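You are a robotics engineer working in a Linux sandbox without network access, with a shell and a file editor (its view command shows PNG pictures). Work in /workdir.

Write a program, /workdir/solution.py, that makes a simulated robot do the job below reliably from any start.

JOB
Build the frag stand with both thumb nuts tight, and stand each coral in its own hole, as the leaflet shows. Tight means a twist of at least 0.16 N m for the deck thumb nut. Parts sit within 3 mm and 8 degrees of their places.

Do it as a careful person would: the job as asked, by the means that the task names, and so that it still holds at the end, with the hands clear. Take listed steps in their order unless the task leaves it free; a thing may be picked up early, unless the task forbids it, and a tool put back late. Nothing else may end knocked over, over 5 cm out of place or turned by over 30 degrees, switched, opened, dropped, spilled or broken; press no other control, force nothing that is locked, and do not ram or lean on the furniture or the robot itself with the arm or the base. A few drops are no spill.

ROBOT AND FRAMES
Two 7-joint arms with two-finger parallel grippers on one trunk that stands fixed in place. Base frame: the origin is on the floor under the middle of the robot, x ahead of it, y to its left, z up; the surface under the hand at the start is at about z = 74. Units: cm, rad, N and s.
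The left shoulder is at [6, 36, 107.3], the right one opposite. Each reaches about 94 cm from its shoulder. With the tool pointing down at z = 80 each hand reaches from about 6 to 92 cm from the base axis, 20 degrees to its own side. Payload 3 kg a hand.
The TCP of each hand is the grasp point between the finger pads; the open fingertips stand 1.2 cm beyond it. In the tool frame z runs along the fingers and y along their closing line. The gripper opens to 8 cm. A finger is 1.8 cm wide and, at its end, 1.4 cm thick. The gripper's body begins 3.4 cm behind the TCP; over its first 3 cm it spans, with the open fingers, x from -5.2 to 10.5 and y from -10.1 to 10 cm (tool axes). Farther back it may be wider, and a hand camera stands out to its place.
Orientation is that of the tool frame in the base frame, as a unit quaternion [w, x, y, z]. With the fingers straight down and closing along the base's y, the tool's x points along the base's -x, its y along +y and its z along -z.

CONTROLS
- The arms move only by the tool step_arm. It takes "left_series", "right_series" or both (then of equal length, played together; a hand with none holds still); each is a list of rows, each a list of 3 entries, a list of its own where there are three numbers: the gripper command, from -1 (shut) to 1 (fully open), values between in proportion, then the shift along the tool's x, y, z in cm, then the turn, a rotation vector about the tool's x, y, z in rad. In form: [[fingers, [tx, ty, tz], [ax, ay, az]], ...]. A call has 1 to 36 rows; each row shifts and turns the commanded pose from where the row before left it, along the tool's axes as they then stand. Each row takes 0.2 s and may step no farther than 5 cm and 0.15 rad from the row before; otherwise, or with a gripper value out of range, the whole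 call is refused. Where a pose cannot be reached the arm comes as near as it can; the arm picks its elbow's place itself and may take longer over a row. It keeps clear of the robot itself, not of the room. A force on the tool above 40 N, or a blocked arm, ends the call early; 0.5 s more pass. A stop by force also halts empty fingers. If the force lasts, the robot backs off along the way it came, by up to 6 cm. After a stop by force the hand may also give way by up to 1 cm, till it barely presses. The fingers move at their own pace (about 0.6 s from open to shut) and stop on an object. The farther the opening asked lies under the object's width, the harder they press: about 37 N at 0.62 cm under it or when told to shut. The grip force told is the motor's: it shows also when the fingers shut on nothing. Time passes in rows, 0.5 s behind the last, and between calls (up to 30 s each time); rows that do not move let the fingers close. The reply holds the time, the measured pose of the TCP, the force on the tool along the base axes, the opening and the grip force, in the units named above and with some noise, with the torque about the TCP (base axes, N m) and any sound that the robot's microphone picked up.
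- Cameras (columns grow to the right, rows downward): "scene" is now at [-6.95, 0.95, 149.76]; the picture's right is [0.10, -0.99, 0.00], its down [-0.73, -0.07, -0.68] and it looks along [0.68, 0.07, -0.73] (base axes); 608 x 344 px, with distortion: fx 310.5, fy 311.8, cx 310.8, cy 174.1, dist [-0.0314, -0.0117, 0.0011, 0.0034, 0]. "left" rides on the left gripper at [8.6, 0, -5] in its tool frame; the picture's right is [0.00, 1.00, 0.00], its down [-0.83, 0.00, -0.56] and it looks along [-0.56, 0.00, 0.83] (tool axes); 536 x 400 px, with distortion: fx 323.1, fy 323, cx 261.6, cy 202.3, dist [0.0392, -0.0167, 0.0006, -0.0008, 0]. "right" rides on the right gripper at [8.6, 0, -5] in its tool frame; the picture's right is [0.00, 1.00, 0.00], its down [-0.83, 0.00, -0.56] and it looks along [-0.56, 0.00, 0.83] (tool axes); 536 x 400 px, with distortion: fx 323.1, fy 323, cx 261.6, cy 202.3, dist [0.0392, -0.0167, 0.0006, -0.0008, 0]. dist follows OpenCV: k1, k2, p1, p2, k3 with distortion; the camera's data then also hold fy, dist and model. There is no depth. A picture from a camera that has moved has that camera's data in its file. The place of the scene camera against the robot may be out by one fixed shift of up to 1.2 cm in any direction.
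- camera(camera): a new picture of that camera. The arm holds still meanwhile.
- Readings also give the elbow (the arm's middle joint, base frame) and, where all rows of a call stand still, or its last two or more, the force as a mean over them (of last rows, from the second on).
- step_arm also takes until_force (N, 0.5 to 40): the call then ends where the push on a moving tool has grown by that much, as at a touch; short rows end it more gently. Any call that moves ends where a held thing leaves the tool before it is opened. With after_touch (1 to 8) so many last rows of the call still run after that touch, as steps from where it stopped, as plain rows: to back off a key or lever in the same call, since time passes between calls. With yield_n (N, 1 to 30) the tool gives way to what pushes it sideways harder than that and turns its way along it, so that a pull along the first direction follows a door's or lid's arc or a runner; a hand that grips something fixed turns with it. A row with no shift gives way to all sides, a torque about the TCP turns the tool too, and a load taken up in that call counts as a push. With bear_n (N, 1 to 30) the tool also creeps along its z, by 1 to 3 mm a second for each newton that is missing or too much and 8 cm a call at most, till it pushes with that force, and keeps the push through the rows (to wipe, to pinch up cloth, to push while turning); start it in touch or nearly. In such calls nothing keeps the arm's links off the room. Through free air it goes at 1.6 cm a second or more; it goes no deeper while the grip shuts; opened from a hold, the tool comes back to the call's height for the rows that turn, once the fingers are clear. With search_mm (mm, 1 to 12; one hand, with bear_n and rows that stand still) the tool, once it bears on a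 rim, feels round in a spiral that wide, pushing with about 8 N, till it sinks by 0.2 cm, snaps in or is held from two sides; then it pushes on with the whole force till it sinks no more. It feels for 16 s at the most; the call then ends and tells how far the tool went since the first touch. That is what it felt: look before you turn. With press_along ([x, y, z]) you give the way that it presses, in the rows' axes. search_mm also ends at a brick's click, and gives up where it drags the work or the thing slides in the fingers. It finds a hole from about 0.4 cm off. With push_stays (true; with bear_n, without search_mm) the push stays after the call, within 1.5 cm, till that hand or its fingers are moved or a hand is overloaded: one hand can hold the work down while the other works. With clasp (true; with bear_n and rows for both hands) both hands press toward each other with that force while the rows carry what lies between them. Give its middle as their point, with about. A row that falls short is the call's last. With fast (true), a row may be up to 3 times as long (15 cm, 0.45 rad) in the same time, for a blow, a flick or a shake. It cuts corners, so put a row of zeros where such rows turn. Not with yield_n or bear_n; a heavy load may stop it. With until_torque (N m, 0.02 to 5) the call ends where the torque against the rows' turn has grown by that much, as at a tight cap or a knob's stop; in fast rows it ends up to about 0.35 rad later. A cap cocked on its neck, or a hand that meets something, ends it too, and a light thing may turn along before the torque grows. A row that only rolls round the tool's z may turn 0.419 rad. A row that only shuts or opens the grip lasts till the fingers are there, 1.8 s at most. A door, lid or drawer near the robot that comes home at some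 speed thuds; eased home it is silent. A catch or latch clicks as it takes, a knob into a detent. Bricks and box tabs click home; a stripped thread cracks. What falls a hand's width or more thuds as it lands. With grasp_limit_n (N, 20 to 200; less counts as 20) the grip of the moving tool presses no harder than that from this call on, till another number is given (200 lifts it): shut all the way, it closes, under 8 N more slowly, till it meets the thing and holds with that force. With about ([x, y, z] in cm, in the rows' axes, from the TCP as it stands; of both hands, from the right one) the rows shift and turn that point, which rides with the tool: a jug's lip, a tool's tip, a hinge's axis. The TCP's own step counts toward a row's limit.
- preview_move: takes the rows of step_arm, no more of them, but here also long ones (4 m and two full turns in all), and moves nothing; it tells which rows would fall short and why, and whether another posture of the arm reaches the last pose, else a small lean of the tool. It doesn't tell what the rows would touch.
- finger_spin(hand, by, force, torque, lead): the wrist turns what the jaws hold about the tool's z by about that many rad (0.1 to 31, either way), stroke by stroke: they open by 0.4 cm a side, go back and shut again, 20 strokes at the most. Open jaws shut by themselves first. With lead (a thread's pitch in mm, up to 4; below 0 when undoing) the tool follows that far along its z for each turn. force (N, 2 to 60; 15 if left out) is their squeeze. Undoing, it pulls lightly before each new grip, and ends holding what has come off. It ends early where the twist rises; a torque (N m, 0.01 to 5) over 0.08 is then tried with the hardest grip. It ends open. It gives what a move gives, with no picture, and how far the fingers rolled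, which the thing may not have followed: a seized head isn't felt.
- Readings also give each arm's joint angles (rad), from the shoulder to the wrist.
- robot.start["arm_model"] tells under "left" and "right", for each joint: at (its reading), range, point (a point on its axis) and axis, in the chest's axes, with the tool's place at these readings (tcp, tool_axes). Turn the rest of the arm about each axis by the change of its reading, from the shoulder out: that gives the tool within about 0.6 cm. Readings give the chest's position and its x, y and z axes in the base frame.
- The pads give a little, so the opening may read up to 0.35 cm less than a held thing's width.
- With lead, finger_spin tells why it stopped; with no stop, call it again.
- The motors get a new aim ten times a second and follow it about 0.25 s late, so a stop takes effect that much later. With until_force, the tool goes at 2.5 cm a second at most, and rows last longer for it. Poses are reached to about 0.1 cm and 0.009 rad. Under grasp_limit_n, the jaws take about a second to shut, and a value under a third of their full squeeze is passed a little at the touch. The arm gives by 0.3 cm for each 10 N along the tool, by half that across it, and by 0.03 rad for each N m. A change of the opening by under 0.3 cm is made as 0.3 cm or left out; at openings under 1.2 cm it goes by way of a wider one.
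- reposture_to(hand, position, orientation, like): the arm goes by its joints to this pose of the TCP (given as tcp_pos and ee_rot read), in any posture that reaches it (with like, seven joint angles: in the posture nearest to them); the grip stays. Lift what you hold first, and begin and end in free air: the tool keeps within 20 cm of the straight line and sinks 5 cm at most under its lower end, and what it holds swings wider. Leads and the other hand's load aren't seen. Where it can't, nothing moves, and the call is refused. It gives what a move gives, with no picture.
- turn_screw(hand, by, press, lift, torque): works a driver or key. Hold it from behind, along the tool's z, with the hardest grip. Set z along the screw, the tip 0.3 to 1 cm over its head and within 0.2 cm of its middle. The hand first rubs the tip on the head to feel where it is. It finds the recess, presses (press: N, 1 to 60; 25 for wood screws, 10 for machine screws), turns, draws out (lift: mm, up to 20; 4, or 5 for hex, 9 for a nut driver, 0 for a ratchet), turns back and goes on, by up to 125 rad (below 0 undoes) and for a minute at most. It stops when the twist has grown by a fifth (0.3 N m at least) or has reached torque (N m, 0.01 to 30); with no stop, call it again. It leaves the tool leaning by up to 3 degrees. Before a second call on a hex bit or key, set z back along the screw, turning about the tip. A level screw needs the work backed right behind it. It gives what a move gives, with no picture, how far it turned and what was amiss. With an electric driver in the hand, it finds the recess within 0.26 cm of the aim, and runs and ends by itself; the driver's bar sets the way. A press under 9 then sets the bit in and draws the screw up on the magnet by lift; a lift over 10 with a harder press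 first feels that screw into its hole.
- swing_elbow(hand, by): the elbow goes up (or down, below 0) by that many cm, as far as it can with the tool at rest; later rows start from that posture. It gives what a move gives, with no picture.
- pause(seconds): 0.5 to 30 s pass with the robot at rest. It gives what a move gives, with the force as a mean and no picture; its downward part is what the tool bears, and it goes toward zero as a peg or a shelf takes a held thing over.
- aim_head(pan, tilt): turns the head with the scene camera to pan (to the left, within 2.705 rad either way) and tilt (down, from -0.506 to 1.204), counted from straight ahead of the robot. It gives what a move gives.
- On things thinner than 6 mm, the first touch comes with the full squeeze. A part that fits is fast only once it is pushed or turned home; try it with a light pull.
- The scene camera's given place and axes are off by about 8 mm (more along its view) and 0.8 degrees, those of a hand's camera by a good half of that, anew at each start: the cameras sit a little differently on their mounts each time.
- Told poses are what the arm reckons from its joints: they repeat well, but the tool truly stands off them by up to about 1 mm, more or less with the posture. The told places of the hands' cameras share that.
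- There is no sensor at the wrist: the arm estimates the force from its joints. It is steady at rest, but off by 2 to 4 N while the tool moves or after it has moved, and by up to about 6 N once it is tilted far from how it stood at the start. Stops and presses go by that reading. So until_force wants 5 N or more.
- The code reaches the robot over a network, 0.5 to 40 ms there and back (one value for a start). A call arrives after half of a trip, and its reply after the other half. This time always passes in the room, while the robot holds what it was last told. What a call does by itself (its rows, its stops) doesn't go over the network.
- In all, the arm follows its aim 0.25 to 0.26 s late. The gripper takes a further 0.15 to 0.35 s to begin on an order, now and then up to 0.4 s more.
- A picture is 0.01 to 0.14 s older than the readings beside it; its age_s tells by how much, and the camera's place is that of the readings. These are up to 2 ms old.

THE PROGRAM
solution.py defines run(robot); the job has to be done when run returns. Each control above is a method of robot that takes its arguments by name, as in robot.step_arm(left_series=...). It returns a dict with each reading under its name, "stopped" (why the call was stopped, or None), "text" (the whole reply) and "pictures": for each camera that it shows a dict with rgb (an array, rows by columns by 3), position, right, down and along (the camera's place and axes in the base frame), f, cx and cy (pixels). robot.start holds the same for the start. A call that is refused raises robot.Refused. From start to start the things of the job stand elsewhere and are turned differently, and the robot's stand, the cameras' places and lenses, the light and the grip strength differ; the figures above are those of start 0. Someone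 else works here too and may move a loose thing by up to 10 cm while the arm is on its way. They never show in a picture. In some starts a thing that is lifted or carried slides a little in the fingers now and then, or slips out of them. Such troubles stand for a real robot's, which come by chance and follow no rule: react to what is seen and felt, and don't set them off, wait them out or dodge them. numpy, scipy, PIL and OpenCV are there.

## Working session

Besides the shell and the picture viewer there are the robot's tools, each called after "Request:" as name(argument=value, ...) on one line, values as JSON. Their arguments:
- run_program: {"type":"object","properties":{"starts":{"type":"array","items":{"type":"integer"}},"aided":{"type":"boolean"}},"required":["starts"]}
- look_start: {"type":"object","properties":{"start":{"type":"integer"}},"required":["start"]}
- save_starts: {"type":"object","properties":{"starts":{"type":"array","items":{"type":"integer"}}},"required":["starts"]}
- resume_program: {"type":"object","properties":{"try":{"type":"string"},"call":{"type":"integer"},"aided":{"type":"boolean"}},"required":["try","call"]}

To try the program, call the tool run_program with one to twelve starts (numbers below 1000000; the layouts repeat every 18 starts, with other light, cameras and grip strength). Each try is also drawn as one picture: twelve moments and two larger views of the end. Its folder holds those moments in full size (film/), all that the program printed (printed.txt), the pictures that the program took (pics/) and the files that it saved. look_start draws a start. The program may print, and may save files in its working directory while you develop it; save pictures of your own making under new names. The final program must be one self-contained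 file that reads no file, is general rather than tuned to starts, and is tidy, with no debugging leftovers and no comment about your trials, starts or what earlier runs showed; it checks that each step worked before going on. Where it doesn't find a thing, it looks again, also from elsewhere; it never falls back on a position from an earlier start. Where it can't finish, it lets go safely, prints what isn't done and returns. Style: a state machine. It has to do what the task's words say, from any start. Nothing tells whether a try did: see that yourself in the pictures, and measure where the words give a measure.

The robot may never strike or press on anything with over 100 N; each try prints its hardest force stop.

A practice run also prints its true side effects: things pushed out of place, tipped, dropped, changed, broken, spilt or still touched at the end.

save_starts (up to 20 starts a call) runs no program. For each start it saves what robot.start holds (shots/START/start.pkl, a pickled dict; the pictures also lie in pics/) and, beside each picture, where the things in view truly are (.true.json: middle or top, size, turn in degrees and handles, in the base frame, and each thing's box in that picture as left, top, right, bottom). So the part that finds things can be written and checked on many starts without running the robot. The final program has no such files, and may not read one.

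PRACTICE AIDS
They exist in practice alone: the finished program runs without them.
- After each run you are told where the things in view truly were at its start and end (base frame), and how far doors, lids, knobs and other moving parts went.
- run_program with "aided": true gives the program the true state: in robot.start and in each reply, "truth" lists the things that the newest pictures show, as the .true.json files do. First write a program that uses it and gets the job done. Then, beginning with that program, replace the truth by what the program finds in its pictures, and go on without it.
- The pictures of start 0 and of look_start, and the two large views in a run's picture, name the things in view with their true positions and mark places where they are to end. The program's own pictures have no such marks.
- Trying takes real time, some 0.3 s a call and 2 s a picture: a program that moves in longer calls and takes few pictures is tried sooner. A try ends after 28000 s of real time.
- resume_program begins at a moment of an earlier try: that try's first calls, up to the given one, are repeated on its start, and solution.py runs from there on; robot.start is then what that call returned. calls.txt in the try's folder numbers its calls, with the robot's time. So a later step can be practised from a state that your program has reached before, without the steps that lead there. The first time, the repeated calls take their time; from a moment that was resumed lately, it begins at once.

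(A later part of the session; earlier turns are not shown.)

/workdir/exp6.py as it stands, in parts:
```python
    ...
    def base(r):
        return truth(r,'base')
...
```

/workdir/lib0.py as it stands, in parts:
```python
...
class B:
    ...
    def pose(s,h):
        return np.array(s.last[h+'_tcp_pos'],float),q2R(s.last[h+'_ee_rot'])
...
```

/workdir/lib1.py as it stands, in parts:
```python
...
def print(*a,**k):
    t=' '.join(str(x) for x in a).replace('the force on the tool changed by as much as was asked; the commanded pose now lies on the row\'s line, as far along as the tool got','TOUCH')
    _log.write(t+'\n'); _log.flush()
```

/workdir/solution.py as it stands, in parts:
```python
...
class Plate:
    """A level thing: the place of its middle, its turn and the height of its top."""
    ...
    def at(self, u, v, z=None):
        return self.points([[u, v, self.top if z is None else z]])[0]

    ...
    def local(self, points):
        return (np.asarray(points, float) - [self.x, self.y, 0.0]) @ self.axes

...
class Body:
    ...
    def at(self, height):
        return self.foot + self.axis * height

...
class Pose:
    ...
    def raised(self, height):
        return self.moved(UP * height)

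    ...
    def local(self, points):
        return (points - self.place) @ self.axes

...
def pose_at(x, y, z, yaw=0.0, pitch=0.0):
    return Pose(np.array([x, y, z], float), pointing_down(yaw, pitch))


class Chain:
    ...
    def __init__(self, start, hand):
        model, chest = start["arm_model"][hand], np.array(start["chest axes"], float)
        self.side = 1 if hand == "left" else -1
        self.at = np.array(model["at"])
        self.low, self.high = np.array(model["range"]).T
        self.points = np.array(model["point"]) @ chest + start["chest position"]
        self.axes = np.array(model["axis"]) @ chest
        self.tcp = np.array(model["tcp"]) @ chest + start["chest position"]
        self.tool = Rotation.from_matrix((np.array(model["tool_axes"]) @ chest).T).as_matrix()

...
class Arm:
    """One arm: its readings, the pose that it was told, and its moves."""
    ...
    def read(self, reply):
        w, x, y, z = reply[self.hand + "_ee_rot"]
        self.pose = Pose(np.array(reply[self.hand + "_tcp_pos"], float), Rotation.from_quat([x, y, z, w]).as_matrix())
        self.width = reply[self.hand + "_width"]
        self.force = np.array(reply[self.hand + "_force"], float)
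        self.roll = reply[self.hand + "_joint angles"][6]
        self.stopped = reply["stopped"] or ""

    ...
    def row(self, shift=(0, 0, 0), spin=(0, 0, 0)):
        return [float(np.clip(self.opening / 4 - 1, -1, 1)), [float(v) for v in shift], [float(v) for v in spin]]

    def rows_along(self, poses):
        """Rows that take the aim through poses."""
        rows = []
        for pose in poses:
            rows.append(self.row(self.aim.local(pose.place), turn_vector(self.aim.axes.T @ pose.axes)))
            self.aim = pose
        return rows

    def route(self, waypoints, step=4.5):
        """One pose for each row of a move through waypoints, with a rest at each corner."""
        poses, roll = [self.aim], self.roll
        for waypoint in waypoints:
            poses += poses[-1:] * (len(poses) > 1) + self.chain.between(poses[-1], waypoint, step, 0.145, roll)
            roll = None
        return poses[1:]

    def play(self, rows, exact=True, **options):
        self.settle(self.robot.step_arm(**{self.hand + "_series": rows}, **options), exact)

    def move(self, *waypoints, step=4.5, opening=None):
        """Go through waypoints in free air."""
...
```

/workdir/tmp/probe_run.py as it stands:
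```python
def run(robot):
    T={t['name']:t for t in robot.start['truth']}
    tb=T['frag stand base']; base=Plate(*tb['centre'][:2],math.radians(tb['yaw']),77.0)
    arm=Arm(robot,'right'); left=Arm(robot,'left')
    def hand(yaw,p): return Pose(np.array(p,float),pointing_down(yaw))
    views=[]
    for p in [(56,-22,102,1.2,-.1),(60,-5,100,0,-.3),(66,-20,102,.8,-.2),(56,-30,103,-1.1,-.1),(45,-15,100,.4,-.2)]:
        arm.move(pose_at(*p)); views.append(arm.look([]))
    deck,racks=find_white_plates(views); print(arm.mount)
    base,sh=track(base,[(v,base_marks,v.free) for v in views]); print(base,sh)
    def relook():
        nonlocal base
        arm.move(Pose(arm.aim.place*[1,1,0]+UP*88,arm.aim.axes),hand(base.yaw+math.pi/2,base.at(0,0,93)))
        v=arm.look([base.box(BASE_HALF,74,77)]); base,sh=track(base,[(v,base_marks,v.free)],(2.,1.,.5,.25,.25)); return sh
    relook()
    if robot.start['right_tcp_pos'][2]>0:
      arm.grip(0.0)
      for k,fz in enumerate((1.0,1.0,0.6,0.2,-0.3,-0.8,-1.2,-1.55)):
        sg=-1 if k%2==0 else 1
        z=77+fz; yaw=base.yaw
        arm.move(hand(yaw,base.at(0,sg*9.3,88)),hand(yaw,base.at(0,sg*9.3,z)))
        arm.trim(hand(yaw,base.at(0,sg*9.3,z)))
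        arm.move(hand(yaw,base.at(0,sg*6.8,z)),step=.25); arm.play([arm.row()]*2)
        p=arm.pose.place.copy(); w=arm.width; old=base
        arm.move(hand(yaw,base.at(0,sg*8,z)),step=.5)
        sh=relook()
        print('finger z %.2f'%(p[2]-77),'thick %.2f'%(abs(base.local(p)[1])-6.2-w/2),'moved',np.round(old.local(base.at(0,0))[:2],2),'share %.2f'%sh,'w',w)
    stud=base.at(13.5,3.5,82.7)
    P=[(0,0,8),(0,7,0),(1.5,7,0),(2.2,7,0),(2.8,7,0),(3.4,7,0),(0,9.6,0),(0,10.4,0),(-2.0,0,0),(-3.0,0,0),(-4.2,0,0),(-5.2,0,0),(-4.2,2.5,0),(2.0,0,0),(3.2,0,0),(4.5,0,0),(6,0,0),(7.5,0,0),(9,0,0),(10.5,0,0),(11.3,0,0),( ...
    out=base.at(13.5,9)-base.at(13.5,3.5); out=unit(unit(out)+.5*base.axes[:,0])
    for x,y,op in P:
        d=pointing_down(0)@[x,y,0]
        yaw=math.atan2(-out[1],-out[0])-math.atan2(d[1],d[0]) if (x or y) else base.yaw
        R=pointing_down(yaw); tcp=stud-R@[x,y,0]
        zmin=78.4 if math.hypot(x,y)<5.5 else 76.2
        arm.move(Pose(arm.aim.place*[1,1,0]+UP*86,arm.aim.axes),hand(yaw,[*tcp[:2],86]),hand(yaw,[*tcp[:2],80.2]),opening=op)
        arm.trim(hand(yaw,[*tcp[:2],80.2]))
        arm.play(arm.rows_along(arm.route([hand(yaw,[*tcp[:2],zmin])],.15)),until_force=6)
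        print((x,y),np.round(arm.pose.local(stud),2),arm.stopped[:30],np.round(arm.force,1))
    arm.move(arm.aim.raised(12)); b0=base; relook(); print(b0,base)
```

Request:
run_program(starts=[0], aided=true)

```text
start 0: the program crashed; ended at 32 s after 20 calls; force stops 0; side effects: none; picture: runs/017_start0/film.png
truly, at the start (base frame, cm): frag stand base middle [68.7, 6.7, 78.3], turned -66.0 degrees; upper deck middle [51.5, 2.1, 76.2], turned -87.0 degrees; deck spacer middle [55.2, 42.7, 76.0], turned -155.0 degrees; deck spacer middle [46.5, -1.0, 76.0], turned 99.0 degrees; purple branch coral middle [83.6, -20.1, 77.3], turned -142.0 degrees; green branch coral middle [64.2, -14.4, 77.3], turned 150.0 degrees; pink branch coral middle [78.8, 31.0, 77.3], turned -120.0 degrees; blue branch coral middle [58.5, -37.1, 77.3], turned -151.0 degrees; yellow branch coral middle [51.4, -16.9, 77.3], turned -61.0 degrees; red dome coral middle [52.1, 22.2, 76.2], turned -117.0 degrees; green polyp coral middle [72.8, -13.3, 76.1], turned -105.0 degrees; teal dome coral middle [48.2, 28.0, 76.2], turned 102.0 degrees; orange polyp coral middle [53.8, 28.0, 76.1], turned -169.0 degrees; yellow dome coral middle [50.9, -22.4, 76.2], turned 19.0 degrees; purple polyp coral middle [81.1, 39.4, 76.1], turned -93.0 degrees; deck thumb nut middle [78.4, 44.8, 74.8], turned 36.0 degrees
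truly, at the end (base frame, cm): frag stand base middle [69.4, 7.0, 78.3], turned -66.0 degrees; upper deck middle [51.5, 2.1, 76.2], turned -87.0 degrees; deck spacer middle [55.2, 42.7, 76.0], turned -155.0 degrees; deck spacer middle [46.5, -1.0, 76.0], turned 99.0 degrees; purple branch coral middle [83.6, -20.1, 77.3], turned -142.0 degrees; green branch coral middle [64.2, -14.4, 77.3], turned 150.0 degrees; pink branch coral middle [78.8, 31.0, 77.3], turned -120.0 degrees; red dome coral middle [52.1, 22.2, 76.2], turned -117.0 degrees; green polyp coral middle [72.8, -13.3, 76.1], turned -105.0 degrees; teal dome coral middle [48.2, 28.0, 76.2], turned 102.0 degrees; orange polyp coral middle [53.8, 28.0, 76.1], turned -169.0 degrees; purple polyp coral middle [81.1, 39.4, 76.1], turned -93.0 degrees; deck thumb nut middle [78.4, 44.8, 74.8], turned 36.0 degrees; deck thumb nut middle [52.2, -32.6, 74.8], turned -42.0 degrees; frag stand leaflet middle [97.5, 4.7, 87.3], turned -92.0 degrees; coral holder middle [64.9, 29.5, 75.2], turned -87.0 degrees
[ 0.08216999  0.04520956 -0.06814512  0.0002257   0.00229914 -0.00705578]
Plate(x=np.float64(68.59148836520355), y=np.float64(6.7283626170717765), yaw=np.float64(-1.1540823284877972), top=77.0) 0.6161112987925021
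finger z 1.03 thick 1.33 moved [-0.01  0.72] share 0.60 w 0.0
Traceback (most recent call last):
  File "solution.py", line 980, in run
    arm.move(hand(yaw,base.at(0,sg*9.3,88)),hand(yaw,base.at(0,sg*9.3,z)))
    ~~~~~~~~^^^^^^^^^^^^^^^^^^^^^^^^^^^^^^^^^^^^^^^^^^^^^^^^^^^^^^^^^^^^^^
  File "solution.py", line 921, in move
    raise Trouble(f"the {self.hand} arm fell short")
<run_path>.Trouble: the right arm fell short
```

```bash
cd /workdir && sed -i 's/sg\*9.3/sg*(9.3 if sg>0 else 8.7)/g; s/(1.0,1.0,0.6,0.2,-0.3,-0.8,-1.2,-1.55)/(1.1,0.8,0.5,0.1,-0.3,-0.8,-0.55,-1.55,1.1,-1.2)/' tmp/probe_run.py && cat dev/p1*.py dev/p2*.py dev/p3*.py dev/p4*.py dev/p5*.py tmp/probe_run.py > solution.py; python3 -c "import solution"
```

```text
(no output)
```

Request:
run_program(starts=[1], aided=true)

```text
start 1: the program crashed; ended at 105 s after 59 calls; force stops 1, the hardest at 42 N; side effects: none; picture: runs/018_start1/film.png
truly, at the start (base frame, cm): frag stand base middle [55.3, -9.8, 78.3], turned -74.0 degrees; upper deck middle [41.1, -12.0, 76.2], turned -80.0 degrees; deck spacer middle [70.9, 3.3, 76.0], turned 119.0 degrees; deck spacer middle [48.1, -38.3, 76.0], turned -4.0 degrees; purple branch coral middle [44.1, -45.9, 77.3], turned -97.0 degrees; green branch coral middle [71.8, -33.6, 77.3], turned -129.0 degrees; pink branch coral middle [41.6, 13.0, 77.3], turned -8.0 degrees; blue branch coral middle [51.3, -46.0, 77.3], turned 84.0 degrees; yellow branch coral middle [42.3, -36.4, 77.3], turned -83.0 degrees; red dome coral middle [39.0, 7.4, 76.2], turned 31.0 degrees; green polyp coral middle [69.8, -23.0, 76.1], turned 97.0 degrees; teal dome coral middle [39.5, 24.4, 76.2], turned 23.0 degrees; orange polyp coral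 middle [68.7, 10.3, 76.1], turned 81.0 degrees; yellow dome coral middle [57.0, -45.1, 76.2], turned 72.0 degrees; purple polyp coral middle [50.8, 34.2, 76.1], turned 163.0 degrees; deck thumb nut middle [62.4, 9.8, 74.8], turned 1.0 degrees
truly, at the end (base frame, cm): frag stand base middle [55.9, -9.7, 78.3], turned -75.0 degrees; upper deck middle [41.1, -12.0, 76.2], turned -80.0 degrees; deck spacer middle [70.9, 3.3, 76.0], turned 119.0 degrees; deck spacer middle [48.1, -38.3, 76.0], turned -4.0 degrees; purple branch coral middle [44.1, -45.9, 77.3], turned -97.0 degrees; pink branch coral middle [41.6, 13.0, 77.3], turned -8.0 degrees; blue branch coral middle [51.3, -46.0, 77.3], turned 84.0 degrees; yellow branch coral middle [42.3, -36.4, 77.3], turned -83.0 degrees; red dome coral middle [39.0, 7.4, 76.2], turned 31.0 degrees; green polyp coral middle [69.8, -23.0, 76.1], turned 97.0 degrees; teal dome coral middle [39.5, 24.4, 76.2], turned 23.0 degrees; orange polyp coral middle [68.7, 10.3, 76.1], turned 81.0 degrees; yellow dome coral middle [57.0, -45.1, 76.2], turned 72.0 degrees; purple polyp coral middle [50.8, 34.2, 76.1], turned 163.0 degrees; deck thumb nut middle [62.4, 9.8, 74.8], turned 1.0 degrees; deck thumb nut middle [63.4, -43.3, 74.8], turned 163.0 degrees
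[ 0.54029477  0.13041562  0.12933927 -0.00120245 -0.00668928  0.00627764]
Plate(x=np.float64(55.31608167208787), y=np.float64(-9.881877523619616), yaw=np.float64(-1.2949231627078586), top=77.0) 0.615067306745415
finger z 1.15 thick 1.29 moved [0.01 0.64] share 0.69 w 0.0
finger z 0.84 thick 1.32 moved [ 0.04 -0.64] share 0.74 w 0.0
finger z 0.49 thick 1.26 moved [-0.04  0.57] share 0.68 w 0.0
finger z 0.21 thick 1.35 moved [ 0.06 -0.69] share 0.72 w 0.0
finger z -0.33 thick 1.25 moved [-0.07  0.58] share 0.69 w 0.0
finger z -0.52 thick 1.38 moved [ 0.01 -0.52] share 0.71 w 0.0
finger z -0.50 thick 1.27 moved [-0.02  0.62] share 0.72 w 0.0
Traceback (most recent call last):
  File "solution.py", line 980, in run
    arm.move(hand(yaw,base.at(0,sg*(9.3 if sg>0 else 8.7),88)),hand(yaw,base.at(0,sg*(9.3 if sg>0 else 8.7),z)))
    ~~~~~~~~^^^^^^^^^^^^^^^^^^^^^^^^^^^^^^^^^^^^^^^^^^^^^^^^^^^^^^^^^^^^^^^^^^^^^^^^^^^^^^^^^^^^^^^^^^^^^^^^^^^^
  File "solution.py", line 919, in move
    raise Trouble(f"the {self.hand} arm was stopped: {self.stopped}")
<run_path>.Trouble: the right arm was stopped: stopped in row 15 (right hand): the force on the tool passed its limit at 42 N (the readings are from after the stop); the commanded pose is now the measured one
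```

View /workdir/runs/018_start1/film.png

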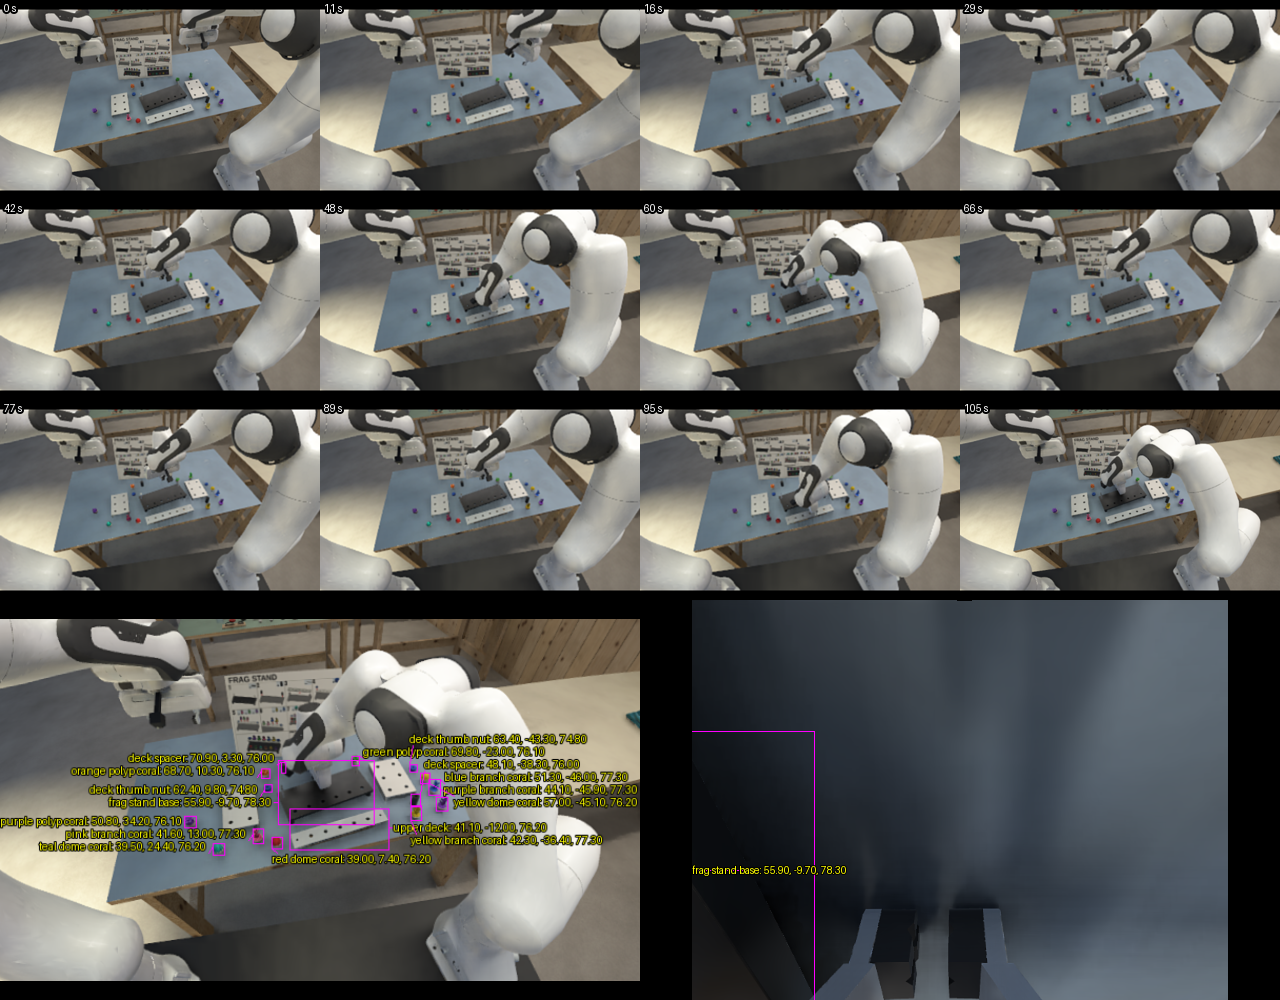

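```bash
cd /workdir && tail -22 runs/018_start1/calls.txt | cut -c1-420; ls runs/018_start1 runs/018_start1/film
```

```text
38 65.8 s step_arm
39 65.9 s camera
40 69.5 s step_arm
41 71.6 s step_arm
42 72.6 s step_arm
43 73.7 s step_arm
44 77.2 s step_arm
45 77.3 s camera
46 80.8 s step_arm
47 83.4 s step_arm
48 84.3 s step_arm
49 85.3 s step_arm
50 88.8 s step_arm
51 88.9 s camera
52 92.4 s step_arm
53 93.2 s step_arm
54 95.3 s step_arm
55 96.3 s step_arm
56 97.4 s step_arm
57 101.0 s step_arm
58 101.0 s camera
59 104.9 s step_arm
runs/018_start1:
calls.txt
film
film.png
pics
printed.txt
solution.py

runs/018_start1/film:
00_0s.png
01_11s.png
02_16s.png
03_29s.png
04_42s.png
05_48s.png
06_60s.png
07_66s.png
08_77s.png
09_89s.png
10_95s.png
11_105s.png
```

```bash
cd /workdir && python3 - <<'E'
s=open('tmp/probe_run.py').read()
a=s.index("    views=[]"); b=s.index("    stud=base.at(13.5,3.5,82.7)")
s=s[:a]+'''    base=Plate(55.93,-9.72,math.radians(-74.6),77.)
    arm.opening=0.
    arm.move(hand(base.yaw,base.at(0,9.3,88)),hand(base.yaw,base.at(0,9.3,82)))
    for z in (80,78,77,76.5,76,75.7,75.45):
        arm.play(arm.rows_along(arm.route([hand(base.yaw,base.at(0,9.3,z))],.4))+[arm.row()]*2,until_force=10)
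        print(z,np.round(base.local(arm.pose.place),2),arm.force,arm.stopped[:40])
    arm.move(arm.aim.raised(12))
'''+s[b:].replace("; b0=base; relook(); print(b0,base)","").replace("    T={","    #T={")
s=s.replace("    T={t","    #T={t").replace("    tb=T[","    #tb=T[").replace("; left=Arm(robot,'left')","")
s=s.replace("def run(robot):\n","def run(robot):\n    import pickle\n    robot.start=dict(robot.start); st=pickle.loads(%r)\n    for k,v in st.items(): robot.start.setdefault(k,v)\n" % __import__('pickle').dumps({k:v for k,v in __import__('pickle').load(open('shots/1/start.pkl','rb')).items() if k in('arm_model','chest axes','chest position')}))
s=s.replace("    arm=Arm(robot,'right')","    r=robot.pause(seconds=.5); robot.start.update({k:v for k,v in r.items() if k not in robot.start})\n    arm=Arm(robot,'right')")
open('tmp/probe_run2.py','w').write(s)
E
cat dev/p1*.py dev/p2*.py dev/p3*.py dev/p4*.py dev/p5*.py tmp/probe_run2.py > solution.py; python3 -c "import solution"
```

```text
(no output)
```

Request:
resume_program(try="018_start1", call=57)

```text
start 1: the program ran to its end; ended at 280 s after 74 calls; force stops 0; side effects: none; picture: runs/019_start1/film.png
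truly, at the start (base frame, cm): frag stand base middle [55.3, -9.8, 78.3], turned -74.0 degrees; upper deck middle [41.1, -12.0, 76.2], turned -80.0 degrees; deck spacer middle [70.9, 3.3, 76.0], turned 119.0 degrees; deck spacer middle [48.1, -38.3, 76.0], turned -4.0 degrees; purple branch coral middle [44.1, -45.9, 77.3], turned -97.0 degrees; green branch coral middle [71.8, -33.6, 77.3], turned -129.0 degrees; pink branch coral middle [41.6, 13.0, 77.3], turned -8.0 degrees; blue branch coral middle [51.3, -46.0, 77.3], turned 84.0 degrees; yellow branch coral middle [42.3, -36.4, 77.3], turned -83.0 degrees; red dome coral middle [39.0, 7.4, 76.2], turned 31.0 degrees; green polyp coral middle [69.8, -23.0, 76.1], turned 97.0 degrees; teal dome coral middle [39.5, 24.4, 76.2], turned 23.0 degrees; orange polyp coral middle [68.7, 10.3, 76.1], turned 81.0 degrees; yellow dome coral middle [57.0, -45.1, 76.2], turned 72.0 degrees; purple polyp coral middle [50.8, 34.2, 76.1], turned 163.0 degrees; deck thumb nut middle [62.4, 9.8, 74.8], turned 1.0 degrees
truly, at the end (base frame, cm): frag stand base middle [55.9, -9.7, 78.3], turned -75.0 degrees; upper deck middle [41.1, -12.0, 76.2], turned -80.0 degrees; deck spacer middle [70.9, 3.3, 76.0], turned 119.0 degrees; deck spacer middle [48.1, -38.3, 76.0], turned -4.0 degrees; purple branch coral middle [44.1, -45.9, 77.3], turned -97.0 degrees; green branch coral middle [73.5, -39.1, 75.2], turned -172.0 degrees; pink branch coral middle [41.6, 13.0, 77.3], turned -8.0 degrees; blue branch coral middle [51.3, -46.0, 77.3], turned 84.0 degrees; yellow branch coral middle [42.3, -36.4, 77.3], turned -83.0 degrees; red dome coral middle [39.0, 7.4, 76.2], turned 31.0 degrees; green polyp coral middle [68.4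, -25.7, 75.5], turned 91.0 degrees; teal dome coral middle [39.5, 24.4, 76.2], turned 23.0 degrees; orange polyp coral middle [68.7, 10.3, 76.1], turned 81.0 degrees; yellow dome coral middle [57.0, -45.1, 76.2], turned 72.0 degrees; purple polyp coral middle [50.8, 34.2, 76.1], turned 163.0 degrees; deck thumb nut middle [62.4, 9.8, 74.8], turned 1.0 degrees
80 [-0.    9.26 80.06] [ 0.2 -0.7  0.3] 
78 [1.000e-02 9.280e+00 7.803e+01] [ 0.  -0.8 -0.6] 
77 [-1.000e-02  9.310e+00  7.704e+01] [-0.2 -1.1  0.7] 
76.5 [-0.    9.28 76.45] [-0.3 -1.2  1.8] 
76 [2.000e-02 9.300e+00 7.596e+01] [-0.1 -0.8 -0.4] 
75.7 [1.000e-02 9.280e+00 7.572e+01] [-0.7  0.6  0.3] 
75.45 [-1.000e-02  9.300e+00  7.551e+01] [ 0.1 -0.5  0.3] 
(0, 0) [ 0.07 -0.03 -3.4 ] stopped in row 10 (right hand) [ 0.5 -0.4 -0.9]
(0, 7) [ 0.07  7.05 -3.26] stopped in row 9 (right hand): [ 0.  -0.6  0.4]
(1.5, 7) [ 1.48  7.03 -3.27] stopped in row 8 (right hand): [ 1.2 -0.6  0. ]
(2.2, 7) [ 2.23  6.96 -3.25] stopped in row 9 (right hand): [ 0.4 -0.8  0.7]
(2.8, 7) [ 2.79  7.05 -3.22] stopped in row 9 (right hand): [ 0.  -0.2 -0.3]
(3.4, 7) [ 3.42  6.97 -3.26] stopped in row 9 (right hand): [ 0.2 -0.7 -0.3]
(0, 9.6) [ 0.07  9.65 -3.69] stopped in row 12 (right hand) [ 0.3 -1.2  0.6]
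(0, 10.4) [-1.000e-02  1.037e+01 -6.620e+00]  [ 0.3 -0.5  0.2]
(-2.0, 0) [-2.06  0.06 -4.34]  [ 0.4 -1.  -0.1]
(-3.0, 0) [-3.03  0.05 -4.27]  [ 0.  -0.5 -0.1]
(-4.2, 0) [-4.2  -0.   -4.37]  [0.2 0.3 0.2]
(-5.2, 0) [-5.21 -0.06 -4.33]  [-0.2 -0.6  0.9]
(-4.2, 2.5) [-4.28  2.45 -4.34]  [ 0.6 -0.8  0.9]
(2.0, 0) [ 2.02 -0.07 -4.3 ]  [ 1.1 -0.9  0.2]
(3.2, 0) [ 3.17 -0.01 -4.35]  [ 0.1 -0.5  0.2]
(4.5, 0) [ 4.53 -0.08 -4.36]  [ 1.2 -0.7  1. ]
(6, 0) [ 5.96 -0.03 -6.59]  [ 0.9 -0.7 -0.3]
(7.5, 0) [ 7.48 -0.03 -5.96] stopped in row 27 (right hand) [-0.3 -1.3 -0.7]
(9, 0) [ 9.    0.04 -4.94] stopped in row 19 (right hand) [ 0.1 -1.3  0.5]
(10.5, 0) [ 1.056e+01 -1.000e-02 -6.450e+00]  [ 0.4 -1.1  2.3]
(11.3, 0) [11.35 -0.03 -6.67]  [ 0.5  0.2 -0.7]
(9, 2.2) [ 9.05  2.23 -6.68]  [ 1.2  0.1 -0.6]
(9, 3) [ 8.99  2.98 -6.4 ]  [-0.5 -1.  -0.3]
(5, 1.6) [ 4.97  1.56 -4.16]  [ 0.9 -1.2 -0.7]
```

```bash
cd /workdir && python3 - <<'E'
s=open('tmp/probe_run.py').read()
s=s.replace("arm=Arm(robot,'right'); left=Arm(robot,'left')","arm=Arm(robot,'left'); Arm(robot,'right').move(pose_at(45,-40,105))")
s=s.replace("arm.move(pose_at(*p))","arm.move(pose_at(p[0],-p[1],p[2],-p[3],p[4]))")
s=s.replace("(1.1,0.8,0.5,0.1,-0.3,-0.8,-0.55,-1.55,1.1,-1.2)","(-0.75,-1.0,-1.25,-1.5)")
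s=s.replace("hand(yaw,base.at(0,sg*(9.3 if sg>0 else 8.7),z)))\n        arm.trim","hand(yaw,base.at(0,sg*9.3,z+2)));arm.move(hand(yaw,base.at(0,sg*9.3,z)),step=.6)\n        arm.trim").replace("(9.3 if sg>0 else 8.7)","9.3").replace("sg*6.8","sg*7.2")
s=s.replace("base.at(13.5,3.5,82.7)","base.at(-13.5,3.5,82.7)")
a=s.index("    P=["); b=s.index("    for x,y,op")
s=s[:a]+"    P=[(0,6,0),(1.5,6,0),(2.0,6,0),(2.5,6,0),(3,6,0),(-2,6,0),(-2.6,6,0),(-5.4,0,0),(-4.5,3.,0),(-4.5,2,0),(-4.5,0,0),(5,1.6,0),(9.8,0,0),(8.4,0,0),(9,1.5,0)]\n    out=np.array([1.,0,0])\n"+s[b:]
s=s.replace("<5.5 else 76.2","<4.4 else 76.0")
open('tmp/probe_run3.py','w').write(s)
E
cat dev/p1*.py dev/p2*.py dev/p3*.py dev/p4*.py dev/p5*.py tmp/probe_run3.py > solution.py; python3 -c "import solution"
```

```text
(no output)
```

Request:
run_program(starts=[0], aided=true)

```text
start 0: the program ran to its end; ended at 216 s after 97 calls; force stops 0; side effects: none; picture: runs/020_start0/film.png
truly, at the start (base frame, cm): frag stand base middle [68.7, 6.7, 78.3], turned -66.0 degrees; upper deck middle [51.5, 2.1, 76.2], turned -87.0 degrees; deck spacer middle [55.2, 42.7, 76.0], turned -155.0 degrees; deck spacer middle [46.5, -1.0, 76.0], turned 99.0 degrees; purple branch coral middle [83.6, -20.1, 77.3], turned -142.0 degrees; green branch coral middle [64.2, -14.4, 77.3], turned 150.0 degrees; pink branch coral middle [78.8, 31.0, 77.3], turned -120.0 degrees; blue branch coral middle [58.5, -37.1, 77.3], turned -151.0 degrees; yellow branch coral middle [51.4, -16.9, 77.3], turned -61.0 degrees; red dome coral middle [52.1, 22.2, 76.2], turned -117.0 degrees; green polyp coral middle [72.8, -13.3, 76.1], turned -105.0 degrees; teal dome coral middle [48.2, 28.0, 76.2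], turned 102.0 degrees; orange polyp coral middle [53.8, 28.0, 76.1], turned -169.0 degrees; yellow dome coral middle [50.9, -22.4, 76.2], turned 19.0 degrees; purple polyp coral middle [81.1, 39.4, 76.1], turned -93.0 degrees; deck thumb nut middle [78.4, 44.8, 74.8], turned 36.0 degrees
truly, at the end (base frame, cm): frag stand base middle [68.6, 6.7, 78.3], turned -66.0 degrees; upper deck middle [51.5, 2.1, 76.2], turned -87.0 degrees; deck spacer middle [55.2, 42.7, 76.0], turned -155.0 degrees; deck spacer middle [46.5, -1.0, 76.0], turned 99.0 degrees; purple branch coral middle [83.6, -20.1, 77.3], turned -142.0 degrees; green branch coral middle [64.2, -14.4, 77.3], turned 150.0 degrees; pink branch coral middle [78.8, 31.0, 77.3], turned -120.0 degrees; blue branch coral middle [58.5, -37.1, 77.3], turned -151.0 degrees; yellow branch coral middle [51.4, -16.9, 77.3], turned -61.0 degrees; red dome coral middle [52.1, 22.2, 76.2], turned -117.0 degrees; green polyp coral middle [72.8, -13.3, 76.1], turned -105.0 degrees; teal dome coral middle [48.2, 28.0, 76.2], turned 102.0 degrees; orange polyp coral middle [53.8, 28.0, 76.1], turned -169.0 degrees; yellow dome coral middle [50.9, -22.4, 76.2], turned 19.0 degrees; purple polyp coral middle [81.1, 39.4, 76.1], turned -93.0 degrees; deck thumb nut middle [78.4, 44.8, 74.8], turned 36.0 degrees
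[-0.35158088  0.32592432 -0.27588241  0.00649906 -0.00111614 -0.005536  ]
Plate(x=np.float64(68.68165738016724), y=np.float64(6.647751118596296), yaw=np.float64(-1.158022924898357), top=77.0) 0.5593606245382595
finger z -0.58 thick 1.36 moved [0.06 0.18] share 0.57 w 0.0
finger z -0.79 thick 1.51 moved [-0.05 -0.29] share 0.64 w 0.0
finger z -0.98 thick 1.67 moved [0.08 0.42] share 0.60 w 0.0
finger z -1.15 thick 1.69 moved [-0.04 -0.38] share 0.61 w 0.0
(0, 6) [-0.01  6.   -3.45] stopped in row 10 (left hand): [-1.8  0.6  0.1]
(1.5, 6) [ 1.53  6.04 -3.55] stopped in row 11 (left hand): [-0.8 -0.9  0.4]
(2.0, 6) [ 1.99  6.04 -6.71]  [-0.3 -1.2  1.3]
(2.5, 6) [ 2.46  5.99 -6.75]  [-2.   0.5  1.5]
(3, 6) [ 2.93  6.02 -6.7 ]  [-1.3 -0.7  1.5]
(-2, 6) [-2.13  6.   -4.22] stopped in row 15 (left hand): [-0.3 -2.3 -0.1]
(-2.6, 6) [-2.59  5.99 -6.71]  [-1.4 -0.4  1.2]
(-5.4, 0) [-5.42 -0.01 -6.81]  [-0.6  0.4 -0.1]
(-4.5, 3.0) [-4.47  3.04 -6.86]  [-1.   0.9  1.4]
(-4.5, 2) [-4.51  2.06 -6.76]  [-1.   0.4  0.3]
(-4.5, 0) [-4.51  0.09 -4.54] stopped in row 17 (left hand): [-0.4  1.9 -0.1]
(5, 1.6) [ 4.96  1.63 -6.75]  [-0.9  0.2  0.9]
(9.8, 0) [ 9.88  0.11 -5.58] stopped in row 23 (left hand): [-0.5 -0.5  2.3]
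(8.4, 0) [ 8.28 -0.06 -5.45] stopped in row 23 (left hand): [-1.9 -0.5 -0.3]
(9, 1.5) [ 8.94  1.56 -6.79]  [-0.2 -0.2  0.5]
Plate(x=np.float64(68.65628435718125), y=np.float64(6.687202948561709), yaw=np.float64(-1.1614659354789085), top=77.0) Plate(x=np.float64(68.57884232769408), y=np.float64(6.772059571337559), yaw=np.float64(-1.1586993513919195), top=77.0)
```

```bash
cd /workdir; cat exp7.py exp8.py exp9.py exp10.py; sed -n 1,200p lib1.py | head -70; for d in runs/012* runs/013* runs/014* runs/015*; do echo $d; cut -c1-260 $d/printed.txt | tail -14; done
```

```text
def run(robot):
    A={h:Arm(robot,h) for h in ('left','right')}
    data=[]
    def both(T):
        rows={}
        n=max(len(Arm.rows(type('x',(),{'goal':A[h].goal,'g':1})(),np.array(p,float),R,4.8,.145)) for h,(p,R) in T.items())
        for h,(p,R) in T.items():
            a=A[h]; p=np.array(p,float)
            rows[h+'_series']=a.rows(p,R,np.linalg.norm(p-a.goal[0])/n*1.0001+1e-9,Rot.from_matrix(R@a.goal[1].T).magnitude()/n*1.0001+1e-9)
        r=robot.step_arm(**rows)
        for h in A:
            A[h].take(r)
            if h in T: A[h].log(h)
            if np.linalg.norm(A[h].p-A[h].goal[0])>.5: A[h].sync()
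    def shot(c,tag=''):
        r=robot.camera(camera=c); data.append(dict(cam=c,tag=tag,pic=r['pictures'][c],truth=r.get('truth'),readings={k:v for k,v in A['left'].last.items() if k not in('pictures','truth')})); return r
    for k,(p,yaw,pitch) in enumerate([((46,42,104),0,-.15),((60,44,100),-1.2,-.15),((72,30,100),-.1,-.3),((60,22,98),1.0,-.1),((46,18,100),0,0.05)]):
        both({'left':(p,down(yaw,pitch)),'right':((p[0],-p[1],p[2]),down(-yaw,pitch))})
        shot('left','s'); shot('right','s')
        if k==0: T=shot('scene')['truth']
    T=T['things'] if isinstance(T,dict) else T
    both({'left':((48,40,102),down()),'right':((48,-40,102),down())})
    for t in T:
        if t['tilt']>10:
            h='left' if t['centre'][1]>0 else 'right'; s=1 if h=='left' else -1
            for yaw in (-1.2,0,1.2):
                both({h:viewpose(t['centre'],19,yaw,-.1)}); shot(h,t['name'])
            both({h:((48,40*s,102),down())})
    pickle.dump(data,open('data.pkl','wb'))
def run(robot):
    a=Arm(robot,'left'); b=Arm(robot,'right'); a.g=-1
    def st():
        r=a.shot(); print('   ',truth(r,'base'),truth(r,'nut'))
    def roll(ang,lead=.1,rate=.41,**kw):
        n=math.ceil(abs(ang)/rate); rows=[[a.g,[0,0,lead*ang/2/math.pi/n],[0,0,ang/n]]]*n
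        a.take(robot.step_arm(left_series=rows,**kw)); a.sync(); a.log('roll'); print('   q7',a.last['left_joint angles'][6])
    a.log('start')
    a.go(a.p+[0,0,-1.2],step=.2,until_force=5,tag='touch'); st()
    a.go(a.goal[0],hold=3,bear_n=3,tag='bear'); a.sync(); st()
    roll(-2.1,0,bear_n=3); st()
    for i in range(5):
        roll(5.2,until_torque=.2); st()
        a.grip(3.2); roll(-5.2,0); a.grip(0)
    for i in range(3):
        roll(5.2,rate=.2,until_torque=.15); st()
        if a.last['stopped']: break
        a.grip(3.2); roll(-5.2,0); a.grip(0)
    a.grip(3.2); roll(-1,0); a.take(robot.pause(seconds=.6)); a.log('zero'); a.grip(0)
    for i in range(9):
        roll(.04,0); st()
    a.grip(3.2); st()
    b.go(bp(9,-1,86),down(),w=0); b.go(bp(9,-1,78.6),step=1.5); b.go(b.goal[0],hold=4,bear_n=20,push_stays=True,tag='hold')
    for t in (.3,.45,.7,1.0):
        a.take(robot.finger_spin(hand='left',by=1.5,lead=1.0,torque=t)); a.log('spin %g'%t); st()
N0=[99]
def run(robot):
    a=Arm(robot,'left'); a.g=-0.2
    def st():
        r=a.shot(); print('   ',truth(r,'base'),truth(r,'nut'))
    def roll(ang,lead=.1,rate=.41,tag='roll',**kw):
        n=math.ceil(abs(ang)/rate); rows=[[a.g,[0,0,lead*ang/2/math.pi/n],[0,0,ang/n]]]*n
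        a.take(robot.step_arm(left_series=rows,**kw))
        if tag or len(a.last["text"].split("\n"))>N0[0]: a.log(tag or "x")
        N0[0]=min(N0[0],len(a.last["text"].split("\n")))
    def mean(n=4):
        T=[];F=[]
        for i in range(n):
            a.take(robot.pause(seconds=.5)); T.append(a.last['left_ft_torque']); F.append(a.last['left_force'])
        print('   q7',a.last['left_joint angles'][6],'Tz',[t[2] for t in T],'F',np.mean(F,0).round(1), a.last['text'].count('sound') and a.last['text'])
    a.go(a.p+[0,0,.5]); roll(-1.8,0); mean(); a.grip(0); mean()
    roll(3.0); st(); mean()
    for i in range(26):
        roll(.05,0,tag=None); mean(2); st()
    a.grip(3.2); mean(); st(); a.grip(0)
    for i in range(4):
        roll(-.03,0,tag=None); mean(3); st()
def run(robot):
    a=Arm(robot,'left'); a.g=-0.2
    def st():
        r=a.shot(); print('   ',truth(r,'base'),truth(r,'nut')[:1])
    a.go(a.p+[0,0,.55])
    for t,by,f in ((.25,5,15),(.25,1.5,15),(.25,1.5,15),(.3,1.5,15),(.35,1.5,15),(.45,1.5,15),(.6,1.5,15)):
        a.take(robot.finger_spin(hand='left',by=by,lead=1.0,torque=t,force=f)); a.log('spin %g'%t); st()
class Arm:
    def __init__(s,robot,h):
        s.r=robot; s.h=h; s.g=1; s.take(robot.start); s.goal=(s.p.copy(),s.R.copy())
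    def take(s,r):
        s.last=r; s.p=np.array(r[s.h+'_tcp_pos'],float); s.R=q2R(r[s.h+'_ee_rot']); s.f=np.array(r[s.h+'_force']); s.w=r[s.h+'_width']
    def sync(s): s.goal=(s.p.copy(),s.R.copy())
    def log(s,tag):
        r=s.last; e=s.p-s.goal[0]; a=Rot.from_matrix(s.R@s.goal[1].T).as_rotvec()
        extra=[l for l in r['text'].split('\n') if not l.startswith(('left','right','chest','head','time','stopped'))]
        print(f"{tag:14s} t{r['time_s']:.1f} p{s.p.tolist()} e{np.round(e,2).tolist()} a{np.round(a*1000).astype(int).tolist()} f{s.f.tolist()} tq{r[s.h+'_ft_torque']} w{s.w} ff{r[s.h+'_finger_force']}",r['stopped'] or '',extra or '')
    def rows(s,p,R,step,turn):
        p0,R0=s.goal
        rv=Rot.from_matrix(R0.T@R).as_rotvec()
        n=max(1,math.ceil(np.linalg.norm(p-p0)/step),math.ceil(np.linalg.norm(rv)/turn))
        out=[];Rc=R0
        for i in range(n):
            out.append([s.g,[float(v) for v in Rc.T@(p-p0)/n],[float(v) for v in rv/n]])
            Rc=Rc@Rot.from_rotvec(rv/n).as_matrix()
        s.goal=(p.copy(),R.copy())
        return out
    def go(s,p,R=None,w=None,step=4.,turn=.14,tag='go',hold=0,**kw):
        if w is not None: s.g=w/4-1
        rows=s.rows(np.array(p,float),s.goal[1] if R is None else R,step,turn)+[[s.g,[0,0,0],[0,0,0]]]*hold
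        for i in range(0,len(rows),36):
            s.take(s.r.step_arm(**{s.h+'_series':rows[i:i+36]},**kw))
        if tag: s.log(tag)
        if s.last['stopped'] or np.linalg.norm(s.p-s.goal[0])>.5: s.sync()
        return s.last
    def grip(s,w,**kw):
        s.g=w/4-1
        s.take(s.r.step_arm(**{s.h+'_series':[[s.g,[0,0,0],[0,0,0]]]},**kw)); s.log('grip')
    def trim(s,p,R=None,tol=.04,n=4):
        p=np.array(p,float)
        for i in range(n):
            e=p-s.p
            if np.linalg.norm(e[:2])<tol and (R is None or Rot.from_matrix(R@s.R.T).magnitude()<.003): break
            s.go(s.goal[0]+e*.7,None if R is None else Rot.from_rotvec(Rot.from_matrix(R@s.R.T).as_rotvec()*.7).as_matrix()@s.goal[1],tag=None)
        s.log(f'trim{i}')
    def shot(s,name=None):
        r=s.r.camera(camera=s.h); return r
def truth(r,name):
    t=r['truth']; t=t['things'] if isinstance(t,dict) else t
    return [(x['centre'],x['yaw'],x['tilt']) for x in t if name in x['name']]
BA=math.radians(-66.263); BO=np.array([68.629,6.727,0]); BU=np.array([math.cos(BA),math.sin(BA),0]); BV=np.array([-BU[1],BU[0],0])
def bp(u,v,z): return BO+BU*u+BV*v+[0,0,z]
import builtins
_log=open('log.txt','w')
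def print(*a,**k):
    t=' '.join(str(x) for x in a).replace('the force on the tool changed by as much as was asked; the commanded pose now lies on the row\'s line, as far along as the tool got','TOUCH')
    _log.write(t+'\n'); _log.flush()
runs/012_start0
runs/013_start0
runs/014_start0
runs/015_start0
```

```bash
cd /workdir && head -16 runs/012_start0/log.txt | cut -c1-230; echo; head -8 runs/015_start0/log.txt | cut -c1-420; grep -h -i "sank\|search\|bears" runs/00[89]*/log.txt runs/010*/log.txt runs/00[89]*/printed.txt runs/010*/printed.txt 2>/dev/null | cut -c1-420 | head -8
```

```text
start          t81.9 p[66.37, 20.44, 84.36] e[0.0, 0.0, 0.0] a[0, 0, 0] f[-1.6, -0.1, 0.9] tq[0.02, -0.08, 0.03] w2.35 ff37.1  
touch          t83.4 p[66.35, 20.46, 83.83] e[-0.02, 0.02, 0.67] a[0, 2, 0] f[-0.8, 0.6, 0.7] tq[-0.02, 0.01, 0.06] w2.32 ff36.9 stopped in row 5 (left hand): TOUCH 
    [([68.7, 6.8, 78.3], -66.0, 0)] [([66.3, 20.5, 83.2], -38.0, 0)]
bear           t84.7 p[66.35, 20.46, 83.83] e[0.0, 0.0, 0.0] a[0, -2, 0] f[-1.4, 0.8, 3.2] tq[-0.01, 0.01, 0.06] w2.32 ff37.2  
    [([68.7, 6.8, 78.3], -66.0, 0)] [([66.3, 20.5, 83.2], -38.0, 0)]
roll           t86.7 p[66.27, 20.43, 83.65] e[0.0, 0.0, 0.0] a[0, 0, 0] f[-4.2, 0.3, 0.5] tq[-0.11, -0.02, -0.32] w2.41 ff37.1  
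   q7 2.089
    [([69.0, 6.7, 78.4], -65.0, 0)] [([66.3, 20.3, 83.3], -36.0, 0)]
roll           t89.9 p[66.34, 20.45, 83.55] e[0.0, 0.0, 0.0] a[0, 0, 0] f[-1.9, -0.6, 0.1] tq[0.06, -0.19, 0.04] w2.41 ff37.0  
   q7 -2.562
    [([69.0, 6.8, 78.3], -66.0, 0)] [([66.5, 20.5, 83.2], 27.0, 0)]
grip           t91.3 p[66.34, 20.45, 83.55] e[0.0, 0.0, 0.0] a[0, 0, 2] f[-2.0, -0.9, 1.0] tq[0.06, -0.2, 0.07] w3.19 ff0.0  
roll           t94.6 p[66.37, 20.43, 83.48] e[0.0, 0.0, 0.0] a[0, 0, 0] f[-0.5, -0.1, 1.6] tq[-0.05, 0.03, 0.06] w3.19 ff0.1  
   q7 2.039
grip           t95.7 p[66.36, 20.44, 83.48] e[-0.01, 0.01, 0.0] a[0, 0, -2] f[-0.6, 1.7, -1.2] tq[-0.27, 0.04, 0.07] w2.41 ff37.0  
roll           t99.7 p[66.37, 20.43, 83.37] e[0.0, 0.0, 0.0] a[0, 0, 0] f[-1.1, 1.0, 1.3] tq[-0.07, 0.07, -0.01] w2.41 ff37.3  

go             t163.6 p[66.39, 20.45, 83.53] e[0.01, 0.01, -0.03] a[0, 0, 0] f[-1.6, 1.4, 0.8] tq[-0.09, -0.2, -0.06] w3.19 ff0.1  
spin 0.25      t182.5 p[66.25, 20.48, 83.51] e[-0.13, 0.04, -0.05] a[-11, 3, 2712] f[0.5, 0.3, -0.7] tq[-0.04, 0.14, -0.01] w3.86 ff0.1 the twist at the wrist rose to the torque asked for ['fingers rolled: 3.718', 'strokes: 3']
    [([69.0, 6.8, 78.3], -66.0, 0)] [([66.4, 20.5, 82.6], -53.0, 0)]
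spin 0.25      t195.1 p[66.27, 20.48, 83.5] e[-0.11, 0.04, -0.06] a[-10, 3, 2670] f[-0.3, 0.1, 1.2] tq[0.02, 0.04, 0.03] w3.74 ff0.1 the twist at the wrist rose to the torque asked for ['fingers rolled: 0.035', 'strokes: 2']
    [([69.0, 6.8, 78.3], -66.0, 0)] [([66.4, 20.5, 82.6], -55.0, 0)]
spin 0.25      t207.8 p[66.27, 20.48, 83.5] e[-0.11, 0.04, -0.06] a[-10, 3, 2637] f[0.0, 0.0, 0.8] tq[-0.04, 0.08, 0.04] w3.74 ff0.0 the twist at the wrist rose to the torque asked for ['fingers rolled: 0.035', 'strokes: 2']
    [([69.0, 6.8, 78.3], -66.0, 0)] [([66.4, 20.5, 82.6], -57.0, 0)]
spin 0.3       t230.8 p[66.27, 20.53, 83.48] e[-0.11, 0.09, -0.08] a[-14, 7, 2193] f[-2.7, 1.0, 1.2] tq[-0.14, -0.29, -0.01] w3.71 ff0.0  ['fingers rolled: 1.501', 'strokes: 3']
search         t17.4 p[77.23, -4.34, 80.3] e[-0.04, -0.12, -6.0] a[-2, -2, 0] f[0.1, -2.1, 0.3] tq[0.26, 0.01, -0.01] w2.17 ff36.6 stopped in row 4 (right hand): it sank and bears again, or is held from two sides; the commanded pose is now the measured one ['the right tool went since the first touch: [-0.07, -0.15, -5.6]']
search         t37.7 p[66.4, 20.41, 80.32] e[0.0, -0.08, -5.98] a[0, -2, 0] f[-2.4, -0.3, 1.9] tq[0.01, -0.19, 0.06] w2.17 ff37.4 stopped in row 4 (left hand): it sank and bears again, or is held from two sides; the commanded pose is now the measured one ['the left tool went since the first touch: [0.0, -0.04, -5.48]']
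search         t65.0 p[71.73, 8.17, 81.58] e[-0.09, 0.02, -2.32] a[1, 8, 0] f[0.4, -2.1, 0.2] tq[0.32, 0.12, -0.01] w4.99 ff37.0 stopped in row 4 (right hand): it sank and bears again, or is held from two sides; the commanded pose is now the measured one ['the right tool went since the first touch: [-0.11, 0.02, -1.68]']
search         t96.4 p[66.61, 21.37, 83.79] e[0.21, 0.88, -0.71] a[2, 2, -48] f[-6.6, 4.9, 7.9] tq[-0.1, -0.04, -0.09] w2.32 ff37.1  ['the left tool went since the first touch: [0.24, 0.87, -0.03]']
search         t16.2 p[70.07, -5.7, 78.34] e[-0.0, 0.05, -1.76] a[2, 9, 0] f[1.3, -1.3, 1.0] tq[0.16, 0.05, 0.03] w2.84 ff37.2 stopped in row 4 (right hand): it sank and bears again, or is held from two sides; the commanded pose is now the measured one ['the right tool went since the first touch: [-0.09, 0.01, -1.4]']
search         t38.9 p[68.03, -1.51, 78.48] e[-0.11, -0.16, -2.17] a[8, -11, 5] f[2.2, -0.6, -1.4] tq[0.05, 0.19, -0.08] w2.84 ff37.3 stopped in row 4 (right hand): it sank and bears again, or is held from two sides; the commanded pose is now the measured one ['the right tool went since the first touch: [-0.09, -0.17, -0.01]']
search         t58.0 p[65.46, 7.73, 78.41] e[0.52, 0.0, -1.44] a[-103, -33, -57] f[1.4, 0.0, 1.1] tq[0.06, 0.01, -0.05] w0.0 ff28.9 stopped in row 4 (right hand): it sank and bears again, or is held from two sides; the commanded pose is now the measured one ['the right tool went since the first touch: [0.38, -0.03, -0.96]']
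search         t89.8 p[65.89, 2.47, 80.17] e[-0.32, -0.57, -1.83] a[-2, -11, -12] f[-0.3, -0.8, 5.8] tq[-0.08, 0.07, -0.09] w1.83 ff36.9  ['the right tool went since the first touch: [-0.42, -0.53, -0.01]']
```

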